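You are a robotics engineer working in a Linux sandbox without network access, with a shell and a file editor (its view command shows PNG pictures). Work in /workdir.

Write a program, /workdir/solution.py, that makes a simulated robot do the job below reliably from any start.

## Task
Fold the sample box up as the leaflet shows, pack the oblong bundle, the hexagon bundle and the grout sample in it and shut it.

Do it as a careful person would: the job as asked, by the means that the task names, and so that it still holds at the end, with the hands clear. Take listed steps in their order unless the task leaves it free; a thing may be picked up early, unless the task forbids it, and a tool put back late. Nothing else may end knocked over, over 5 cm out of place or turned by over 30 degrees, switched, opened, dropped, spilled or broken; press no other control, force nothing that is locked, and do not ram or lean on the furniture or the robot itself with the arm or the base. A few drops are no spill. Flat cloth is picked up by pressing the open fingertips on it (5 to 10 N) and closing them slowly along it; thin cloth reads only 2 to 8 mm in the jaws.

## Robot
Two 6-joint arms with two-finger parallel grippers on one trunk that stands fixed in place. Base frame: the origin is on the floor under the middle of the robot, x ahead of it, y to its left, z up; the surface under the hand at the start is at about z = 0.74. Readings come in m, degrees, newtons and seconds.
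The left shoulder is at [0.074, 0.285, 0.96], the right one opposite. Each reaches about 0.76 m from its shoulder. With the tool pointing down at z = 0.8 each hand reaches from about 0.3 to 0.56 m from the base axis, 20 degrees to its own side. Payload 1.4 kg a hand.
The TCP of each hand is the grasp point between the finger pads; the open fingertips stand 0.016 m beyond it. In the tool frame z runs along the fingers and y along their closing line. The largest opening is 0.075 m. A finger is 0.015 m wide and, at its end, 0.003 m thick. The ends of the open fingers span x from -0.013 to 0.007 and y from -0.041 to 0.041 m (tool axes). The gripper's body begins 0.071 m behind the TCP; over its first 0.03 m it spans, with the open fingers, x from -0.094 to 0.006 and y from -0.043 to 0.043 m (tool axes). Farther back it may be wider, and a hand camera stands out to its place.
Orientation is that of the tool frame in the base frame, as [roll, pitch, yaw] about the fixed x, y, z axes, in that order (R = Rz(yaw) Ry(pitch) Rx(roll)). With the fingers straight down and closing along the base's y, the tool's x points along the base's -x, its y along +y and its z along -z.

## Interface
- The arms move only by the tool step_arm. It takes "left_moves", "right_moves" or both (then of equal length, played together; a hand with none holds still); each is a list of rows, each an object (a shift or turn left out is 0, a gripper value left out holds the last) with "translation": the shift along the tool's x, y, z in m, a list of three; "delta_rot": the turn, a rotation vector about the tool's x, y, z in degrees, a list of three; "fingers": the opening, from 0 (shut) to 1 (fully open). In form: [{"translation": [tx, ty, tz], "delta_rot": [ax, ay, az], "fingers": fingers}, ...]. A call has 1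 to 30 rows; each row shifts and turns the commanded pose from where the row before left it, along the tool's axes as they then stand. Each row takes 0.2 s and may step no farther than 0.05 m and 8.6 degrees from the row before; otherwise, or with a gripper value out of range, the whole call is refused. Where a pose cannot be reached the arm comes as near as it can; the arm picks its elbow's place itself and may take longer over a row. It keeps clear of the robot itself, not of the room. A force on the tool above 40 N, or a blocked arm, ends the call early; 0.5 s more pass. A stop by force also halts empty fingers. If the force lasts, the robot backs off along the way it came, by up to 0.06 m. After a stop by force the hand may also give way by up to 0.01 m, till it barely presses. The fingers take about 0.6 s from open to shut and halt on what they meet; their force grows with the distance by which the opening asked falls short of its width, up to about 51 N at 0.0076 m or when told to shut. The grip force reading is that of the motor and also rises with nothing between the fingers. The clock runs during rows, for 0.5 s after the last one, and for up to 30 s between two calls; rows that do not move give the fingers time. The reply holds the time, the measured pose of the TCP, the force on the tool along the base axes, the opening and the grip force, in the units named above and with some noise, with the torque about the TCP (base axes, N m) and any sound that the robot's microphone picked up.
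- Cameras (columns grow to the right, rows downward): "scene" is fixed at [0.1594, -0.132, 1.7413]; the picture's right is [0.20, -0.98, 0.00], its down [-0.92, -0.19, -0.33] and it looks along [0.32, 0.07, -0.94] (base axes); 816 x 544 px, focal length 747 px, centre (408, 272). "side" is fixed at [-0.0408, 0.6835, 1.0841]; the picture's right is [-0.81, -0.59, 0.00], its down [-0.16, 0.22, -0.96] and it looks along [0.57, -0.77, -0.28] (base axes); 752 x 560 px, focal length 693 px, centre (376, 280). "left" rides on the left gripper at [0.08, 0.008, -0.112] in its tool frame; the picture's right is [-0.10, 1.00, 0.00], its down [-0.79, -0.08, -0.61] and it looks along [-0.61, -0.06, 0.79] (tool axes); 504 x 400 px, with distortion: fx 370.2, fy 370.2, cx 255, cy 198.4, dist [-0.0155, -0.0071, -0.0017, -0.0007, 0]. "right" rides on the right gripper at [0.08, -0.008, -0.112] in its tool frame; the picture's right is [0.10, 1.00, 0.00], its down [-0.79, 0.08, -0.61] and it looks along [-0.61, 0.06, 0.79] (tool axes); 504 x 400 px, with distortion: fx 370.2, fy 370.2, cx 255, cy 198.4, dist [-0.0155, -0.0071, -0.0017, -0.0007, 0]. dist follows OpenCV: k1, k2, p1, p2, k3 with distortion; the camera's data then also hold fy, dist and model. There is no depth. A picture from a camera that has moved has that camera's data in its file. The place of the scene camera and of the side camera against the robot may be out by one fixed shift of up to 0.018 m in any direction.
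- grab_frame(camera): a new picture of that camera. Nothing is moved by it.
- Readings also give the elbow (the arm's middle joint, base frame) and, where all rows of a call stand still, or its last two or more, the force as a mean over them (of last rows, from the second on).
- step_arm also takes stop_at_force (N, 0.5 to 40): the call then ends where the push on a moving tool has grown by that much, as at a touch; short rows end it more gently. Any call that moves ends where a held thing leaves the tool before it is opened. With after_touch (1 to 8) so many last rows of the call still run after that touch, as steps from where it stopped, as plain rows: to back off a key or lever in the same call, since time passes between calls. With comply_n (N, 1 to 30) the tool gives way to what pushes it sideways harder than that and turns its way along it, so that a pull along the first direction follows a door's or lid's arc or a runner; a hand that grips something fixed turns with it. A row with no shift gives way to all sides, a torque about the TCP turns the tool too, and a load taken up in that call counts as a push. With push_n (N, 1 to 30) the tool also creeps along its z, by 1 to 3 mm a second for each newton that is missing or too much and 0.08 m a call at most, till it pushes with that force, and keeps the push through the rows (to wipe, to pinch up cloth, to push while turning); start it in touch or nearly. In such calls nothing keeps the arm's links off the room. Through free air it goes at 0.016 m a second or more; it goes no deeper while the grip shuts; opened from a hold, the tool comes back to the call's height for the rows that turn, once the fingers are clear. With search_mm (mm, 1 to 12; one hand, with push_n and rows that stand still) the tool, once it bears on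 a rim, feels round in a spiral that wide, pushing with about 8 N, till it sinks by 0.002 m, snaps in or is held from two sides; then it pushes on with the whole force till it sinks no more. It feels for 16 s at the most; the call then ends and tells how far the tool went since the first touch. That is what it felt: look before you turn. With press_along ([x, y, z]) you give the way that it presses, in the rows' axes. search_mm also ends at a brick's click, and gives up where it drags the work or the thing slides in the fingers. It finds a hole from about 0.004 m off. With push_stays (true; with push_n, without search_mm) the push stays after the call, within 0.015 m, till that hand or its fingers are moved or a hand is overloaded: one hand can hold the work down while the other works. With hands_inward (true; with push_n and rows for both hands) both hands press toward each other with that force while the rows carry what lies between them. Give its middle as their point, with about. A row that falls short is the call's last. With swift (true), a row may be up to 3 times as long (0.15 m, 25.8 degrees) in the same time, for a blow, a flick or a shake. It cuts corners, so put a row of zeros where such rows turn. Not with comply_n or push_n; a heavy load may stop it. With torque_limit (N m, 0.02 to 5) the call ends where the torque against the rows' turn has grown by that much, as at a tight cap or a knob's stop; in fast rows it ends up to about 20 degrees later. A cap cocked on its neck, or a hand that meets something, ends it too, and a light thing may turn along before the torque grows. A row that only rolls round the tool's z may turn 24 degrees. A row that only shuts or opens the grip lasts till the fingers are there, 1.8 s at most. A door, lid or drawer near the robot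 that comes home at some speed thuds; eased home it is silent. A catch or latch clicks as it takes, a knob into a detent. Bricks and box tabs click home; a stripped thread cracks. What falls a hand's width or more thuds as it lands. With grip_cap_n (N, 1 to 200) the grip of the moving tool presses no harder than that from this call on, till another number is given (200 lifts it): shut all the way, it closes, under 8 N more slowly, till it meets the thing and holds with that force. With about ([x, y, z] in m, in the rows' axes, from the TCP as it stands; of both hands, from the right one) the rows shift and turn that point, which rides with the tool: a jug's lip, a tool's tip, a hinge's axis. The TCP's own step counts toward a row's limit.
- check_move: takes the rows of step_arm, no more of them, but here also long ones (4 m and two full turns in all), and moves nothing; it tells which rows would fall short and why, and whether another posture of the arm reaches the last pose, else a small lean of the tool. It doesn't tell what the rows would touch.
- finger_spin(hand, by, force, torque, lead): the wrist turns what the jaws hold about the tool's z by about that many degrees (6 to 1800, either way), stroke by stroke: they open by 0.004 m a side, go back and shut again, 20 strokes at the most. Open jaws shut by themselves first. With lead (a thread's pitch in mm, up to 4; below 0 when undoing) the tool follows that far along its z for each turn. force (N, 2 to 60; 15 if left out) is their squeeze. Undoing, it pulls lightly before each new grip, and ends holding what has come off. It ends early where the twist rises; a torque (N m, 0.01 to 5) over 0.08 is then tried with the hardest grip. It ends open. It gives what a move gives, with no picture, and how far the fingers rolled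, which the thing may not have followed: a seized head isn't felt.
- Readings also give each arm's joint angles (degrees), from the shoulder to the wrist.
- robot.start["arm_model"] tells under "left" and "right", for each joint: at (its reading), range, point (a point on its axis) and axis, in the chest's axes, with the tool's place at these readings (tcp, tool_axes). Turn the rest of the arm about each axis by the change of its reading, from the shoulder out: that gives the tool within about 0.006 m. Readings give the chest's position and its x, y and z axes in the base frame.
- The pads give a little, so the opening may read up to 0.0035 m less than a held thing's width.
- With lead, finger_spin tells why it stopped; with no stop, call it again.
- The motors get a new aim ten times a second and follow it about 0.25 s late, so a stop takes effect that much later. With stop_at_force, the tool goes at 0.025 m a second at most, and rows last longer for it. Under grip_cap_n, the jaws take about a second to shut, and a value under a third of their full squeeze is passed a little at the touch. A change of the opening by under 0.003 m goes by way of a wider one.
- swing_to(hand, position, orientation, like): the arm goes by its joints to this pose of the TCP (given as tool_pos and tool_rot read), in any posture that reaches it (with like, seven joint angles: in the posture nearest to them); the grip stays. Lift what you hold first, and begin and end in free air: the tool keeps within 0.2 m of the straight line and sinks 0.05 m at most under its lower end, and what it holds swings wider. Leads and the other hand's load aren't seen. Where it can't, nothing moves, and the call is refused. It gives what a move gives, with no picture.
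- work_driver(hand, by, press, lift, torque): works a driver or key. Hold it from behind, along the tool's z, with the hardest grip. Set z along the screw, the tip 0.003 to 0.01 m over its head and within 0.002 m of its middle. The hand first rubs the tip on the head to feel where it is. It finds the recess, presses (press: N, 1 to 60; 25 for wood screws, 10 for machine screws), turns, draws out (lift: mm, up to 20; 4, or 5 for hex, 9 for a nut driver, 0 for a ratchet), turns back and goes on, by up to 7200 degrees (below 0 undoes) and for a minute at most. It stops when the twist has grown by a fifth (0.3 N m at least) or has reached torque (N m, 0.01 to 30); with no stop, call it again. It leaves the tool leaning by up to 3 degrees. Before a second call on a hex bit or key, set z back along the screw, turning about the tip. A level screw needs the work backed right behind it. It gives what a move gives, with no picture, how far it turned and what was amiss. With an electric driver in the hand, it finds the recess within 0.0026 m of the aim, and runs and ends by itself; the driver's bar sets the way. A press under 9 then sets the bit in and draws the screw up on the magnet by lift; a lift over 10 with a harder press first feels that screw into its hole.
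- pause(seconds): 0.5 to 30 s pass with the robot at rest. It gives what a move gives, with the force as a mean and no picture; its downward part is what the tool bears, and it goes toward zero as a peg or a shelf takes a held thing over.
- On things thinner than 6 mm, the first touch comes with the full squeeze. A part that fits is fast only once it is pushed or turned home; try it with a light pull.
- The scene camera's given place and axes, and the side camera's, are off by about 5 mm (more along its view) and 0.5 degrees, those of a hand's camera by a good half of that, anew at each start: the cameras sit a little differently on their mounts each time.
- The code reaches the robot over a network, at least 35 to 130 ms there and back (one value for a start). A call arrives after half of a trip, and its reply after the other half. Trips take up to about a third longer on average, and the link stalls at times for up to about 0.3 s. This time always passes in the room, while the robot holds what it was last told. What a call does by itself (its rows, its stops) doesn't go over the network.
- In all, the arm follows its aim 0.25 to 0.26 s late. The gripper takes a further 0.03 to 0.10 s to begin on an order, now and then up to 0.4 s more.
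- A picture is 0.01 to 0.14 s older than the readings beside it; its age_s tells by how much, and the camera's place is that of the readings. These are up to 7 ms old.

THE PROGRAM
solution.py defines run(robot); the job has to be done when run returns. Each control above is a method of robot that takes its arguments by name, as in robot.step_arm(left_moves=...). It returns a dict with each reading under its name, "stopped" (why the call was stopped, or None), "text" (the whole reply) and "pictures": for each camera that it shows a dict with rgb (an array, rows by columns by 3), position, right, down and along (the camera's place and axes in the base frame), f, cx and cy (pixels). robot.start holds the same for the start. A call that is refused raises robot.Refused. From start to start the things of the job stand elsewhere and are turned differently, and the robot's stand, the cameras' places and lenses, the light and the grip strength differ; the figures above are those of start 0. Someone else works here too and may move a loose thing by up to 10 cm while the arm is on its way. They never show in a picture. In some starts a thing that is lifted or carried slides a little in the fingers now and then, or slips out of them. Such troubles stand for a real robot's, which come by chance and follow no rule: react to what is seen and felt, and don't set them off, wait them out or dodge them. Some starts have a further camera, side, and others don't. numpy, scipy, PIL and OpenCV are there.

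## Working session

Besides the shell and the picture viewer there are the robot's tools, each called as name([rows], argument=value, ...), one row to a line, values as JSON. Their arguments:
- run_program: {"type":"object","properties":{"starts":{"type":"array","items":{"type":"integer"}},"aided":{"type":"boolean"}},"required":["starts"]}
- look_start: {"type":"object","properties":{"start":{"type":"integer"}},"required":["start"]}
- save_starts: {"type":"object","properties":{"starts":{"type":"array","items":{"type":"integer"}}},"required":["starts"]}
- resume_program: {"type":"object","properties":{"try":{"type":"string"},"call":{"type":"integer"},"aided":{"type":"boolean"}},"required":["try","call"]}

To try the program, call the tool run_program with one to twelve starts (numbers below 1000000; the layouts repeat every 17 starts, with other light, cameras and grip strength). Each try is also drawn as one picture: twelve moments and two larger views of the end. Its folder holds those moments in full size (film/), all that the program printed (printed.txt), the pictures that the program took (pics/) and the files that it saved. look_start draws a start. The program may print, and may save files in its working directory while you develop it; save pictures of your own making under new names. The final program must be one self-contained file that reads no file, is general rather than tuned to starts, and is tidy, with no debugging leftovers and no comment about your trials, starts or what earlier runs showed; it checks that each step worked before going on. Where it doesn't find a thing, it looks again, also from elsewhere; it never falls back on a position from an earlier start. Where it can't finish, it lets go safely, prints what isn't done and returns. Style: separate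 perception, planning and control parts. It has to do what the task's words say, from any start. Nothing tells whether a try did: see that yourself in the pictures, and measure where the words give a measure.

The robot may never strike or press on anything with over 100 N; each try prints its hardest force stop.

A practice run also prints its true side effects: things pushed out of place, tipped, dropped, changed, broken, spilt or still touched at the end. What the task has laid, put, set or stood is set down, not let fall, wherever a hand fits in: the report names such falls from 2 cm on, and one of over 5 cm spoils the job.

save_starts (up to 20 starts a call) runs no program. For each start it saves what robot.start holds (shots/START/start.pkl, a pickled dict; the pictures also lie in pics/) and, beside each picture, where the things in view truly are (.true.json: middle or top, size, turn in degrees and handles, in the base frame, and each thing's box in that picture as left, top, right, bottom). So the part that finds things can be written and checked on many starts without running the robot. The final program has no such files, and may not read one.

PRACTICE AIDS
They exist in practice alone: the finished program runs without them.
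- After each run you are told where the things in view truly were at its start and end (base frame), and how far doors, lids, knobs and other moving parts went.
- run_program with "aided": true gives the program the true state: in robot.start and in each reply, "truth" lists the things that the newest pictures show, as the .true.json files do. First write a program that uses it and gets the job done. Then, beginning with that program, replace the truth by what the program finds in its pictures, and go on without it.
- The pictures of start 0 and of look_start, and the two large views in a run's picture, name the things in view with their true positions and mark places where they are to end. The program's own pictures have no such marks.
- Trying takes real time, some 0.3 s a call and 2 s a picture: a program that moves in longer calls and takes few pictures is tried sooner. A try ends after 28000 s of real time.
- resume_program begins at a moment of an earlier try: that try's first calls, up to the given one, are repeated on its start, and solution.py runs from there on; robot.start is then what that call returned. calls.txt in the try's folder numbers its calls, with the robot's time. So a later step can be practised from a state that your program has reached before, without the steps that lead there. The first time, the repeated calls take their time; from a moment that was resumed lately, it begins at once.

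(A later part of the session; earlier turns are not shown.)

```bash
cd /workdir; cat dev/ctl.py dev/job.py dev/devh.py dev/devj.py dev/e12.py
```

```text
# ----------------------------------------------------------------------------- control

STIFFNESS = np.radians([80.0, 80.0, 80.0, 10.0, 10.0, 10.0])
FRICTION_LAG = np.array([0.3, 0.8, 0.6, 0.6, 0.5, 0.5])


class Step:
    """A true pose for the tool, the force it is to exert there (at a point given in tool axes) and its opening."""

    def __init__(self, tool, force=(0, 0, 0), at=(0, 0, TIP), fingers=None):
        self.tool, self.force, self.at, self.fingers = tool, np.array(force, float), np.array(at, float), fingers

    def rows_to(self, other, speed):
        way = np.linalg.norm(other.tool[:3, 3] - self.tool[:3, 3])
        angle = np.linalg.norm(rotvec(self.tool[:3, :3].T @ other.tool[:3, :3]))
        return max(way / (0.2 * speed), angle / min(8.0, 2.5 + 40 * speed), np.linalg.norm(other.force - self.force) / 5, 1)

    def toward(self, other, share):
        return Step(blend(self.tool, other.tool, share), self.force + (other.force - self.force) * share,
                    other.at if other.force.any() else self.at, other.fingers)


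class Hand:
    """One arm: turns true poses into commands, making up for its joints' offsets, friction and softness."""

    def __init__(self, name, arm, reading):
        self.name, self.arm = name, arm
        self.read(reading)
        self.command, self.aimed, self.way = self.reading, self.joints, np.zeros(6)
        self.lag = np.array([-FRICTION_LAG, FRICTION_LAG])
        self.trim = np.zeros(6)
        self.last = None

    def read(self, reply):
        angles = Rot.from_euler("xyz", reply[self.name + "_tool_rot"], degrees=True)
        self.reading = pose(angles.as_matrix(), reply[self.name + "_tool_pos"])
        self.joints = self.arm.inverse(self.reading)[0][0]
        self.width, self.force = reply[self.name + "_width"], np.array(reply[self.name + "_force"])

    def load(self, joints, step):
        """The joints' deflection (degrees) that exerts the step's force."""
        points, axes = self.arm.axes(joints)
        return np.cross(axes, apply(step.tool, step.at) - points) @ step.force / STIFFNESS

    def row(self, step, error):
        true = self.arm.inverse(step.tool)[0][0]
        joints = true - error
        change = joints - self.aimed
        self.way = np.clip(self.way + change / 0.15, -1, 1)
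        self.trim *= np.exp(-np.abs(change) / 3)
        self.aimed, self.last = joints, step
        lead = self.lag[0] + (self.lag[1] - self.lag[0]) * (self.way + 1) / 2
        limits = self.arm.range
        goal = np.clip(joints + lead + self.trim + self.load(true, step), limits[:, 0] + 0.3, limits[:, 1] - 0.3)
        return self.arm.forward(goal)


class Rig:
    """The robot with what it believes: moves both arms along true poses and takes pictures."""

    def __init__(self, robot):
        self.robot, start = robot, robot.start
        chest = pose(np.array(start["chest axes"]).T, start["chest position"])
        self.hands = {h: Hand(h, Arm(start["arm_model"][h], chest), start) for h in HANDS}
        self.casts = {name: View(name, picture).cast() for name, picture in start["pictures"].items()}
        mounts = {h: inv(self.hands[h].reading) @ View(h, start["pictures"][h]).given for h in HANDS}
        self.belief = Belief({h: self.hands[h].arm for h in HANDS}, mounts)
        self.heard = ""

    def tool(self, name):
        hand = self.hands[name]
        return hand.arm.forward(hand.joints + self.belief.joint_error(name))

    def view(self, camera, picture=None):
        picture = picture or self.robot.grab_frame(camera=camera)["pictures"][camera]
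        view = View(camera, picture, cast=self.casts[camera])
        if camera in HANDS:
            view.joints = self.hands[camera].arm.inverse(view.given @ inv(self.belief.mounts[camera]))[0][0]
        return view

    def _fill(self, ways, speed):
        """Steps at the rows' pace, blended between the given ones; a shorter way waits at its end."""
        before = {name: self.hands[name].last or Step(self.tool(name)) for name in ways}
        steps = {name: [] for name in ways}
        for k in range(max(map(len, ways.values()))):
            after = {name: way[min(k, len(way) - 1)] for name, way in ways.items()}
            count = int(np.ceil(max(before[name].rows_to(after[name], speed) for name in ways) - 1e-6))
            for name in ways:
                steps[name] += [before[name].toward(after[name], (i + 1) / count) for i in range(count)]
            before = after
        return steps

    def move(self, speed=0.15, options=None, **ways):
        """Move one hand or both through their steps. Tells whether the move ran to its end."""
        steps = self._fill({name: [s if isinstance(s, Step) else Step(s) for s in (way if isinstance(way, list) else [way])]
                            for name, way in ways.items()}, speed)
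        goals, before = {}, {name: self.hands[name].joints for name in steps}
        for name, way in steps.items():
            hand, error = self.hands[name], self.belief.joint_error(name)
            goals[name] = [(hand.row(step, error), step.fingers) for step in way]
        done = self._send(goals, options or {})
        for name in steps:
            self.belief.arm_moved(name, float(np.exp(-np.abs(self.hands[name].joints - before[name]).max() / 40)))
        return done

    def _send(self, goals, options):
        rows = {name: [] for name in goals}
        for goal in zip(*goals.values()):
            deltas = [inv(self.hands[name].command) @ T for name, (T, _) in zip(goals, goal)]
            parts = int(max(max(np.linalg.norm(D[:3, 3]) / 0.049, np.linalg.norm(rotvec(D[:3, :3])) / 8.5) for D in deltas)) + 1
            for name, (T, fingers) in zip(goals, goal):
                hand = self.hands[name]
                origin = hand.command
                for i in range(parts):
                    target = blend(origin, T, (i + 1) / parts)
                    D, hand.command = inv(hand.command) @ target, target
                    rows[name].append({"translation": D[:3, 3].tolist(), "delta_rot": rotvec(D[:3, :3]).tolist()})
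                    if fingers is not None:
                        rows[name][-1]["fingers"] = float(fingers)
        for first in range(0, len(next(iter(rows.values()))), 30):
            reply = self.robot.step_arm(**{n + "_moves": r[first:first + 30] for n, r in rows.items()}, **options)
            self.note(reply)
            if reply["stopped"] or "out of reach" in reply["text"]:
                for name in goals:
                    self.forget_command(name)
                return False
        return True

    def wait(self, seconds):
        self.note(self.robot.pause(seconds=seconds))

    def note(self, reply):
        self.heard += str(reply.get("sound", ""))
        for hand in self.hands.values():
            hand.read(reply)

    def forget_command(self, name):
        hand = self.hands[name]
        hand.command, hand.aimed, hand.way, hand.last = hand.reading, hand.joints, np.zeros(6), None
        hand.trim = np.zeros(6)

    def learn_friction(self, name):
        """After a free move: what each joint still lacks tells its friction in the direction it came from."""
        hand = self.hands[name]
        lack = np.clip(hand.aimed - hand.joints + hand.trim, -0.6, 0.6)
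        hand.lag += 0.3 * lack * np.array([hand.way < -0.99, hand.way > 0.99])
        hand.trim -= 0.3 * lack * (np.abs(hand.way) > 0.99)

    def miss(self, name, point=(0, 0, TIP)):
        return apply(self.hands[name].last.tool, point) - apply(self.tool(name), point)

    def settle(self, *names, within=0.0015, tries=3):
        """Nudge the joints that rest off their aim until the fingertips are where they were sent."""
        for _ in range(tries):
            goals = {}
            for name in names:
                if np.linalg.norm(self.miss(name)) > within:
                    hand, error = self.hands[name], self.belief.joint_error(name)
                    hand.row(hand.last, error)
                    lack = hand.aimed - hand.joints
                    lack = np.clip(lack, -1, 1) * (np.abs(lack) > 0.08)
                    same = np.sign(lack) * hand.way > 0.5
                    hand.trim += np.where(same, lack, 0.3 * lack)
                    hand.way = np.where(same | (lack == 0), hand.way, np.clip(hand.way + 1.4 * np.sign(lack), -1, 1))
                    goals[name] = [(hand.row(hand.last, error), None)]
            if not goals:
                return
            self._send(goals, {})


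# ----------------------------------------------------------------------------- the job

class Trouble(Exception):
    """A piece of work went wrong; the hands are to back off before anything else is tried."""


PRESS = 20.0


class Job:
    def __init__(self, robot):
        self.rig = Rig(robot)
        self.belief, self.random = self.rig.belief, np.random.default_rng(1)
        self.things, self.table, self.leaflet = {}, None, None

    def scene(self):
        return Scene(self.belief.arms, self.table, self.leaflet, dict(self.things), self.belief.box(), self.belief.angles())

    # -- moving

    def step(self, tool, force=(0, 0, 0), width=None):
        """A step given in the box frame."""
        box = self.belief.box()
        return Step(box @ tool, box[:3, :3] @ force, fingers=None if width is None else width / OPEN)

    def move(self, speed, options=None, **ways):
        if not self.rig.move(speed, options, **ways):
            raise Trouble("a move was stopped")

    def travel(self, width=None, **goals):
        """Take the hands through free air to these poses in the base frame."""
        now = {h: self.rig.tool(h) for h in HANDS}
        widths = {h: self.rig.hands[h].width if width is None or h not in goals else width for h in HANDS}
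        ways = plan_travel(self.scene(), now, goals, widths, self.random)
        if ways is None:
            raise Trouble("no free way")
        self.move(0.22, **{h: [Step(T, fingers=None if width is None or h not in goals else width / OPEN) for T in way]
                           for h, way in ways.items()})
        for hand in goals:
            self.rig.learn_friction(hand)

    def back_off(self, *hands):
        """Ease off and rise straight up."""
        ways = {}
        for hand in hands:
            tool = self.rig.tool(hand)
            ways[hand] = [Step(tool), Step(raised(tool, max(0.02, TABLE + HOVER - apply(tool, [0, 0, TIP])[2])))]
        self.rig.move(0.12, **ways)

    # -- folding

    def take_hold(self, worker, holder):
        box = self.belief.box()
        self.travel(0.0, **{option.hand: box @ option.keys[0] for option in (worker, holder)})
        self.look(worker.hand, holder.hand)
        down = holder.keys[1]
        self.move(0.12, **{holder.hand: self.step(raised(down, 0.012)), worker.hand: self.step(worker.keys[0])})
        self.move(0.04, **{holder.hand: [self.step(raised(down, -0.003)), self.step(down, -PRESS * Z)]})

    def stroke(self, speed, worker, holder, tips, forces):
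        """The worker's fingertips go through these places; the holder bears half of their sideways push."""
        axes, held = worker.keys[1][:3, :3], self.rig.hands[holder.hand].last.tool
        steps = [self.step(tool_poses(axes, tip), force) for tip, force in zip(tips, forces)]
        holds = [Step(held, step.force * [-0.5, -0.5, 0] - PRESS * Z) for step in steps]
        self.move(speed, **{worker.hand: steps, holder.hand: holds})

    def lift_edge(self, fold, worker, holder, states, radial):
        """Raise a flat panel by the friction of fingertips pressed against its cut edge."""
        axes, place, none = worker.keys[1][None, :3, :3], np.array([worker.made_of]), np.zeros(3)
        tips = [fold.at_edge(axes, state, place, 0.0)[0] for state in states]
        outside = tips[0] + 0.009 * fold.outward
        self.stroke(0.12, worker, holder, [outside + 0.012 * Z], [none])
        self.look(worker.hand)
        self.stroke(0.04, worker, holder, [outside - 0.002 * Z, outside, tips[0], tips[0]],
                    [none, -3 * Z, -3 * Z, fold.push(states[0], 0, radial) - 2 * Z])
        self.check("edge")
        forces = [fold.push(state, fold.force * min(1, i / 2), radial) for i, state in enumerate(states)]
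        self.stroke(0.08, worker, holder, tips[1:], forces[1:])
        self.check("lifted")
        back = tips[len(tips) // 2] + 0.008 * fold.outward
        self.stroke(0.08, worker, holder, [tips[-1], back, outside + 0.004 * (Z + fold.outward)], [forces[-1] * 0.2, none, none])

    def sweep(self, fold, worker, holder, states, seconds, back_to):
        """Push the panel through these states, keep it there a while, and ease it back."""
        axes, place, none = worker.keys[1][None, :3, :3], np.array([worker.made_of]), np.zeros(3)
        tips = [fold.tips(axes, state, place)[0] for state in states]
        outside = tips[0] + (fold.push(states[0], -0.014, 0) if fold.upright else 0.01 * fold.outward)
        self.stroke(0.1, worker, holder, [outside], [none])
        low = [fold.corner(state, 0.0)[2] < 0.8 * np.linalg.norm(fold.corner(state, 0.0) - fold.edge) + 0.02 and
               i < len(states) / 3 and not fold.upright for i, state in enumerate(states)]
        forces = [fold.push(state, fold.force * min(1, i / 3), 2.5 * low[i]) for i, state in enumerate(states)]
        self.stroke(0.07, worker, holder, tips[:1] + tips, [none] + forces)
        self.check("over")
        if seconds:
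            self.rig.wait(seconds)
        eased = list(range(len(states) - 2, back_to - 1, -1))
        self.stroke(0.1, worker, holder, [tips[i] for i in eased],
                    [forces[i] * (i - back_to) / len(eased) * 0.8 for i in eased])

    def fold(self, crease, over, seconds):
        fold = FOLDS[crease]
        states = lambda a, b, count: [{**self.belief.angles(), crease: x} for x in np.linspace(a, b, count)]
        cost, worker, holder = plan_fold(self.scene(), crease, states(self.belief.angle(crease), over, 5))
        self.report(crease, cost, worker, holder)
        if worker is None:
            raise Trouble("no way to reach the " + crease)
        self.take_hold(worker, holder)
        if not fold.upright and self.belief.angle(crease) < 9:
            self.lift_edge(fold, worker, holder, states(self.belief.angle(crease), 44, 7), self.radial)
            self.look(worker.hand)
            if self.belief.angle(crease) < 7:
                raise Trouble("the " + crease + " did not come up")
        start = self.belief.angle(crease)
        count = int((over - start) / 9) + 2
        self.sweep(fold, worker, holder, states(start, over, count), seconds,
                   max(0, int((0.56 * over - 14 - start) / (over - start) * (count - 1))))
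        self.back_off(worker.hand, holder.hand)
        self.belief.loosen("box", [3, 3, 1])
        self.look(worker.hand, holder.hand)

import pickle, time
np.set_printoptions(precision=1,suppress=True,linewidth=200)
LOG=open('log.txt','w',buffering=1)
def print(*a): LOG.write(' '.join(map(str,a))+'\n')
TN={'front wall':'front','wall top':'top','inner wall':'inner','back wall':'back','lid flap':'flap','lid':'lid'}
for a,b in(('left','near'),('right','far')): TN.update({a+' side':b,a+' front ear':b+' front ear',a+' back ear':b+' back ear',a+' lid wing':b+' wing'})
CALLS=open('calls.pkl','wb')
class Spy:
    """dev wrapper: counts calls, keeps truth and a record"""
    def __init__(s,robot):
        s.robot=robot;s.start=robot.start;s.Refused=robot.Refused;s.n=0;s.T={};s.fresh={};s.r=robot.start;s.note(robot.start);s.rig=None;s.pics=0
    def note(s,r):
        s.fresh={}
        for t in r.get('truth') or []:
            n=t['name'].replace('sample box ','');s.T[TN.get(n,n)]=t;s.fresh[TN.get(n,n)]=t
    def __getattr__(s,k):
        def f(**kw):
            r=getattr(s.robot,k)(**kw);s.n+=1
            if r.get('pictures'): s.note(r)
            if 'time_s' in r: s.r=r;pickle.dump((s.n,k,kw,{a:b for a,b in r.items() if a not in('pictures','text')}),CALLS);CALLS.flush()
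            known=('time_s','tool_pos','tool_rot','force','torque','width','joint','elbow','chest','taken','stops so far')
            extra=[l for l in r['text'].split('\n') if not any(k in l.split(':')[0] for k in known)]
            if extra or r['stopped']: print('  >>',s.n,r['stopped'],extra)
            return r
        return f
def status(rig,tag='',*hands):
    B=inv(rig.belief.box())
    for h in hands or HANDS:
        H=rig.hands[h]
        if H.last is None: continue
        print(f"{rig.robot.n} t={rig.robot.r['time_s']} {tag} {h[0]} tip",1000*apply(B@rig.tool(h),[0,0,TIP]),'miss',1000*B[:3,:3]@rig.miss(h),'dq',H.aimed-H.joints,'F',B[:3,:3]@H.force,'w %.1f'%(1000*H.width))
def overlay(belief,view,hidden=None):
    im=view.rgb.copy();o=Outline(belief,view,belief.mean,hidden)
    for p,r in zip(o.pixels,o.rim): cv2.circle(im,tuple(np.round(p).astype(int).tolist()),0,(255,0,0) if r else (0,255,0),-1)
    return im
def record(rig,view,before,ok,hidden=None):
    spy=rig.robot;b=rig.belief
    pickle.dump(dict(view={k:v for k,v in view.__dict__.items() if k in('name','joints','rgb','given','f','centre','focal','dist','size')},before=before,after=(b.mean,b.cov),truth=spy.fresh,hands={h:(H.joints,H.width,H.way) for h,H in rig.hands.items()},mounts=b.mounts),open(f'v{spy.n:03d}_{view.name}.pkl','wb'))
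    cv2.imwrite(f'o{spy.n:03d}_{view.name}.jpg',overlay(b,view,hidden)[...,::-1],[cv2.IMWRITE_JPEG_QUALITY,92])
    t=spy.fresh.get('sample box')
    ang=' '.join(f"{''.join(w[0] for w in c.split()) if ' ' in c else c}={b.angle(c):.0f}"+(f"/{spy.fresh[c]['now']:.0f}" if c in spy.fresh else '') for c in CREASES if abs(b.angle(c))>1.5 or abs(spy.fresh.get(c,{}).get('now',0))>1.5)
    print(spy.n,'LOOK',view.name,'ok' if ok else 'NO',b.get('box'),(t['centre'][:2],t['yaw'],t['tilt']) if t else '',ang)
def look(rig,*cams,cheat=True):
    for c in cams:
        v=rig.view(c);b=rig.belief
        if cheat:
            for k,t in rig.robot.fresh.items():
                if k in CREASES: b.reset(k,t['now'],0.3)
        before=(b.mean.copy(),b.cov.copy());ok=fit_box(b,v);record(rig,v,before,ok)
def lean(az,tilt):
    a,t=np.radians(az),np.radians(tilt)
    return np.array([-np.cos(a)*np.sin(t),-np.sin(a)*np.sin(t),-np.cos(t)])
def tipat(rig,p,along,xh,tip=(0,0,TIP)):
    B=rig.belief.box();R=B[:3,:3]@aim(along,xh)
    return pose(R,apply(B,p)-R@tip)
def begin(robot):
    rig=Rig(Spy(robot));b=rig.belief
    v=rig.view('scene',robot.start['pictures']['scene'])
    at,sc=find_blank(b,v);print('blank',at,sc);b.reset('box',at,[15,15,2]);print(fit_box(b,v),b.get('box'))
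    for h in HANDS:
        v=rig.view(h,robot.start['pictures'][h]);print('fingers',fit_fingers(b,v,OPEN),b.get(h+' mount'));before=(b.mean.copy(),b.cov.copy());record(rig,v,before,fit_box(b,v))
    return rig

def tips(rig,h):
    T=inv(rig.belief.box())@rig.tool(h);w=rig.hands[h].width
    print('     tips',1000*apply(T,[0,w/2,TIP]),1000*apply(T,[0,-w/2,TIP]),'roll %.1f pitch %.1f'%tuple(np.degrees(np.arcsin(T[2,[1,0]]))),'err',rig.belief.joint_error(h),'grip',rig.robot.r[h+'_finger_force'])
def close(rig,h,*more):
    b=rig.belief;b.loosen(h+' play',0.5);b.loosen('box',[1,1,.3]);look(rig,h,*more);tips(rig,h)

def say(o):
    if o is None: return '-'
    R=o.keys[1][:3,:3];return f"{o.hand[0]} c={o.cost:.2f} at={np.round(o.made_of*1000)} tilt={tilt_of(R):.0f} az={np.degrees(np.arctan2(-R[1,2],-R[0,2])):.0f} x={np.degrees(np.arctan2(R[1,0],R[0,0])):.0f}"
class Dev(Job):
    def __init__(s,robot):
        Job.__init__(s,Spy(robot));s.spy=s.rig.robot;s.radial=9
    def begin(s):
        rig,b=s.rig,s.belief;V=[rig.view(c,s.spy.start['pictures'][c]) for c in('scene','left','right')]
        at,sc=find_blank(b,V[0]);b.reset('box',at,[15,15,2]);fit_box(b,V[0])
        for v in V[1:]: fit_fingers(b,v,OPEN);fit_box(b,v)
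        s.table,s.leaflet=find_site(b,V)[:2];s.cheat_things()
    def cheat_things(s): s.things={k:pose(turn(Z,s.spy.T[k]['yaw']),s.spy.T[k]['centre']) for k in ITEMS if k in s.spy.T}
    def look(s,*c): look(s.rig,*c);s.cheat_things()
    def check(s,tag):
        s.rig.view('scene');T=dict(s.spy.fresh)
        for h in HANDS: s.rig.view(h);T.update(s.spy.fresh)
        t=T.get('sample box',{});print('  CHECK',tag,t.get('centre'),t.get('yaw'),' '.join(f"{k}={t['now']:.0f}" for k,t in T.items() if k in CREASES and abs(t['now'])>1.5));status(s.rig,'   ')
    def report(s,c,cost,w,h): print('PLAN',c,'%.2f'%cost,say(w),'|',say(h))
    def attempt(s,f,*a):
        try: f(*a);return True
        except Trouble as e: print('TROUBLE',e);s.back_off(*HANDS);s.belief.loosen('box',[8,8,2]);s.look(*HANDS)
def run(robot):
    j=Dev(robot);j.begin()
    for c,over,t in (('near',145,6),('far',145,6),('far wing',165,3)):
        j.attempt(j.fold,c,over,t)
```

```bash
cd /workdir; cat dev/e7.py dev/e9.py; cat dev/off.py dev/util.py dev/mont.py; ls runs runs/018 runs/018/* | head -80
```

```text
def straddle(rig,H,o,rho,w,f=0.0,fingers=None,xs=1,dz=0.0,side=0.0,pitch=0.0,share=0.0):
    """inner fingertip at H (box frame); o = outward"""
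    B=rig.belief.box();o=np.array(o,float);r=np.radians(rho)
    z=-Z*np.cos(r)+o*np.sin(r);c=o*np.cos(r)+Z*np.sin(r)
    R=aim(z,xs*np.cross(c,z));s=np.sign(R[:,1]@c);R=R@turn(Y,pitch)
    at=np.array([0,-s*w/2,TIP]);P=np.array(H)+[0,0,dz]
    return Step(B@pose(R,P-R@at),B[:3,:3]@(-f*Z+side*o),at*[1,1-2*share,1],fingers)
def ang(rig,h='right',c='near'):
    rig.view(h);return rig.robot.T[c]['now']
def relook(rig,h='right'):
    b=rig.belief;b.loosen('box',[8,8,2]);look(rig,h)
def run(robot):
    rig=begin(robot);b=rig.belief;Hr=rig.hands['right']
    for i,(u,vr,tl,xh) in enumerate([(-0.06,-0.1,0,-X),(-0.05,-0.06,15,turn(Z,50)@-X)]):
        rig.move(left=tipat(rig,[-0.02,0.2,0.12],lean(120,tl),-X),right=tipat(rig,[u,vr,0.12],lean(-120,tl),xh))
        for h in HANDS: rig.learn_friction(h)
        look(rig,'left','right')
    o=-X;H=np.array([-0.1465,0,CARD])-0.075*o;r0=-3;press=28
    S=lambda rho,w,f=0,fingers=None,**k:straddle(rig,H,o,rho,w,f,fingers,xs=1,**k)
    w=0.075;G=lambda:(rig.robot.r['right_finger_force'],Hr.width)
    rig.move(right=S(r0,w,fingers=1,dz=0.06));relook(rig)
    rig.move(right=S(r0,w,dz=0.012));look(rig,'right');rig.settle('right')
    rig.move(0.03,right=[S(r0,w,dz=-0.003),S(r0,w,press,share=.2)]);status(rig,'down','right');close(rig,'right')
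    rig.move(0.03,dict(grip_cap_n=16),right=[S(r0,0.069,press,0.06/OPEN,share=.2)]*7);status(rig,'squeeze','right');close(rig,'right')
    rig.move(0.1,right=[S(26,0.066,press)]);status(rig,'roll','right');a=ang(rig);print('ANGLE',a,G())
    for k in range(3):
        rig.move(0.1,right=[S(26,0.066,20,1),S(26,0.075,20,1),S(0,0.075,20)]);a=ang(rig);print('REST',a);close(rig,'right')
        w=0.02+0.051*np.cos(np.radians(a))
        rig.move(0.03,dict(grip_cap_n=14),right=[S(0,w,press,0.02/OPEN)]*6);a=ang(rig);print('CLOSED',a,G());w=Hr.width
        rig.move(0.03,right=[S(0,w,press)]*6);a=ang(rig);print('CLOSED',a,G());close(rig,'right')
        if a>80: break
        rig.move(0.1,right=[S(26,Hr.width-0.008,press)]);status(rig,'roll','right');a=ang(rig);print('ANGLE',a,G());close(rig,'right')
    rig.move(0.1,right=[S(0,Hr.width,10,0.8),S(0,0.06,0,0.8),S(0,0.06,dz=0.07)]);a=ang(rig);print('REST',a)
    def P(phi,r=0.012,f=0,fingers=None):
        B=b.box();p=np.radians(phi);d=np.array([-np.cos(p),0,np.sin(p)]);R=aim(-d,-Y)
        return Step(B@pose(R,np.array([-0.0915,0,0.0015])+(r+TIP)*d),[0,0,-f],(0,0,TIP),fingers)
    relook(rig)
    for goal in (100,110,116,122):
        rig.move(right=[P(a,0.06,0,0.35),P(a)]);close(rig,'right')
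        rig.move(0.05,dict(grip_cap_n=25),right=[P(a,fingers=0)]*6);status(rig,'pinch','right');print(G())
        rig.move(0.05,right=[P(x,f=4) for x in np.linspace(a,goal,6)]);status(rig,'over','right');print('OVER',goal,ang(rig),G());close(rig,'right')
        rig.move(0.05,right=[P(goal-20,f=2),P(goal-20,fingers=0.4),P(goal-20,fingers=0.4),P(goal-20,0.06)]);a=ang(rig);print('REST',a);relook(rig)
        robot.pause(seconds=6);a=ang(rig);print('LATER',a)
    robot.pause(seconds=30);a=ang(rig);print('LATER',a)
def straddle(rig,H,o,rho,w,f=0.0,fingers=None,xs=1,dz=0.0,side=0.0,pitch=0.0,share=0.0):
    """inner fingertip at H (box frame); o = outward"""
    B=rig.belief.box();o=np.array(o,float);r=np.radians(rho)
    z=-Z*np.cos(r)+o*np.sin(r);c=o*np.cos(r)+Z*np.sin(r)
    R=aim(z,xs*np.cross(c,z));s=np.sign(R[:,1]@c);R=R@turn(Y,pitch)
    at=np.array([0,-s*w/2,TIP]);P=np.array(H)+[0,0,dz]
    return Step(B@pose(R,P-R@at),B[:3,:3]@(-f*Z+side*o),at*[1,1-2*share,1],fingers)
def ang(rig,h='right',c='near'):
    rig.view(h);return rig.robot.T[c]['now']
def relook(rig,h='right'):
    b=rig.belief;b.loosen('box',[8,8,2]);look(rig,h)
def run(robot):
    rig=begin(robot);b=rig.belief;Hr=rig.hands['right']
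    for i,(u,vr,tl,xh) in enumerate([(-0.06,-0.1,0,-X),(-0.05,-0.06,15,turn(Z,50)@-X)]):
        rig.move(left=tipat(rig,[-0.02,0.2,0.12],lean(120,tl),-X),right=tipat(rig,[u,vr,0.12],lean(-120,tl),xh))
        for h in HANDS: rig.learn_friction(h)
        look(rig,'left','right')
    o=-X;H=np.array([-0.1465,0,CARD])-0.075*o;r0=-3;press=23
    S=lambda rho,w,f=0,fingers=None,**k:straddle(rig,H,o,rho,w,f,fingers,xs=1,**k)
    w=0.075;G=lambda:(rig.robot.r['right_finger_force'],Hr.width)
    rig.move(right=S(r0,w,fingers=1,dz=0.06));relook(rig)
    rig.move(right=S(r0,w,dz=0.012));look(rig,'right');rig.settle('right')
    rig.move(0.03,right=[S(r0,w,dz=-0.003),S(r0,w,press,share=.2)]);status(rig,'down','right');close(rig,'right')
    rig.move(0.03,dict(grip_cap_n=13),right=[S(r0,0.069,press,0.06/OPEN,share=.2)]*7);status(rig,'squeeze','right');close(rig,'right')
    rig.move(0.1,right=[S(26,0.066,press)]);status(rig,'roll','right');a=ang(rig);print('ANGLE',a,G())
    rig.move(0.1,right=[S(26,0.066,10,1),S(26,0.075,0,1),S(10,0.075,dz=0.06)]);a=ang(rig);print('REST',a);relook(rig)
    if a<5: return
    def L(z,f=0):
        return Step(tipat(rig,[0.04,0.05,z],lean(80,25),turn(Z,80)@X),[0,0,-f],fingers=1)
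    def P(phi,off=0.0,f=0,fr=0,h=0.014,tilt=21):
        p=np.radians(phi);d=np.array([-np.cos(p),0,np.sin(p)]);n=np.array([np.sin(p),0,np.cos(p)])
        q=np.radians(max(phi,90-tilt+9));pt=np.array([-0.0915,-0.03,0.0015])+0.051*d-0.0015*n-h*np.array([-np.cos(q),0,np.sin(q)])*[1,1,1]
        pt[0]-=0.0025+off;pt[2]=max(pt[2],0.003)
        return Step(tipat(rig,pt,lean(180,tilt),-Y),b.box()[:3,:3]@(f*n-fr*d),fingers=0)
    print(Hr.arm.inverse([P(x).tool for x in(10,90,150)])[1],rig.hands['left'].arm.inverse(L(0).tool)[1])
    rig.move(left=L(0.06),right=P(60,0.04));look(rig,'left','right')
    rig.move(left=L(0.012),right=P(a,0.008));rig.move(0.03,left=[L(0),L(0.003,25)]);look(rig,'right')
    rig.move(0.04,right=[P(a,fr=2)]);status(rig,'under');close(rig,'right')
    for goal,hold in ((92,0),(92,0),(92,5),(92,15),(92,30),(92,60),(92,120),(125,0),(125,15),(125,30)):
        rig.move(0.08,right=[P(x,f=min(4,i*1.5),fr=2*(x<50)) for i,x in enumerate(np.linspace(a,goal,8))]);t0=time.time()
        for k in range(0,hold,30): robot.pause(seconds=min(30,hold))
        print('OVER',goal,hold,ang(rig),'wall',round(time.time()-t0,1))
        rig.move(0.1,right=[P(x,off=0.004) for x in np.linspace(goal,max(36,a-8),6)]);a=ang(rig);print('REST',a)
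        if a<35: return
import sys,glob,pickle;sys.path.insert(0,'/workdir/dev')
from util import *
for f in('kin','model','shape','see','place','plan','ctl'): exec(open(f'/workdir/dev/{f}.py').read())
np.set_printoptions(precision=1,suppress=True,linewidth=200)
class R_:pass
def rig0(s):
    r=R_();r.start=start(s%17);return Rig(r)
def load(run,n,cam='*'):
    f=glob.glob(f'/workdir/runs/{run:03d}_*/v{n:03d}_{cam}.pkl')[0];d=pickle.load(open(f,'rb'));v=d['view']
    G=v['given'];view=View(v['name'],dict(rgb=v['rgb'],right=G[:3,0],down=G[:3,1],along=G[:3,2],position=G[:3,3],f=v['f'],fy=v['focal'][1],cx=v['centre'][0]+.5,cy=v['centre'][1]+.5,dist=v['dist']),v['joints'])
    return view,d
SITES=pickle.load(open('/workdir/dev/sites.pkl','rb'))
def scene0(s,at=None,free=False,**angles):
    rig=rig0(s);T=truth(s);t=T['sample box'];at=at or (*t['centre'][:2],t['yaw'])
    table,leaf=SITES[s];things={k:pose(turn(Z,T[k]['yaw']),T[k]['centre']) for k in ITEMS}
    if free: table=rectangle(0,1,-1,1);leaf=pose(p=(1.2,0,TABLE));things={}
    return Scene({h:rig.hands[h].arm for h in HANDS},table,leaf,things,pose(turn(Z,at[2]),[at[0],at[1],TABLE]),{k.replace('_',' '):v for k,v in angles.items()})
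def say(o):
    if o is None: return '-'
    R=o.keys[1][:3,:3];return f"{o.hand[0]} c={o.cost:.2f} at={np.round(o.made_of*1000)} tilt={tilt_of(R):.0f} az={np.degrees(np.arctan2(-R[1,2],-R[0,2])):.0f} x={np.degrees(np.arctan2(R[1,0],R[0,0])):.0f}"
import json,pickle,numpy as np,cv2
from PIL import Image
def start(s): return pickle.load(open(f'/workdir/shots/{s}/start.pkl','rb'))
def truth(s):
    T={}
    for c in ['scene','left','right','side']:
        try:
            for t in json.load(open(f'/workdir/shots/{s}/pics/000_{c}.true.json'))['things']: T[t['name']]=t
        except Exception as e: pass
    return T
def proj(p,P):
    P=np.asarray(P,float)-np.array(p['position'])
    x=P@np.array(p['right']);y=P@np.array(p['down']);z=P@np.array(p['along'])
    x=x/z;y=y/z
    if 'dist' in p:
        k1,k2,p1,p2,k3=p['dist'];r=x*x+y*y;g=1+k1*r+k2*r*r+k3*r**3
        x,y=x*g+2*p1*x*y+p2*(r+2*x*x),y*g+p1*(r+2*y*y)+2*p2*x*y
    return np.stack([p['f']*x+p['cx'],p.get('fy',p['f'])*y+p['cy']],-1)
def ortho(p,c,yaw,ext,res=0.0005,z=0.743):
    u=np.arange(ext[0],ext[1],res);v=np.arange(ext[3],ext[2],-res)
    U,V=np.meshgrid(u,v);a=np.radians(yaw)
    P=np.stack([c[0]+U*np.cos(a)-V*np.sin(a),c[1]+U*np.sin(a)+V*np.cos(a),np.full(U.shape,z)],-1)
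    q=proj(p,P).astype(np.float32)
    return cv2.remap(p['rgb'],q[...,0],q[...,1],cv2.INTER_CUBIC)
import sys,glob
from PIL import Image,ImageDraw
# mont.py run cols width name...
run=glob.glob(f'/workdir/runs/{int(sys.argv[1]):03d}_*')[0];cols=int(sys.argv[2]);w=int(sys.argv[3])
fs=[]
for n in sys.argv[4:]: fs+=sorted(glob.glob(f'{run}/pics/{n}*.png')+glob.glob(f'{run}/{n}*.png')+glob.glob(f'{run}/{n}*.jpg'))
h=int(w*.78);M=Image.new('RGB',(cols*w,-(-len(fs)//cols)*h))
for i,f in enumerate(fs):
    im=Image.open(f).convert('RGB');k=min(w/im.width,h/im.height);im=im.resize((int(im.width*k),int(im.height*k)),Image.LANCZOS);ImageDraw.Draw(im).text((3,3),f.split('/')[-1],fill=(255,255,0));M.paste(im,(i%cols*w,i//cols*h))
M.save('/tmp/m.png')
runs:
002_start0
003_start14
004_start14
005_start9
006_start9
007_start9
008_start9
009_start9
010_start9
011_start9
012_start9
013_start9
014_start9
015_start9
016_start11
016_start12
016_start3
016_start9
017_start9
018_start0
018_start3
018_start8ls: cannot access 'runs/018': No such file or directory
ls: cannot access 'runs/018/*': No such file or directory
```

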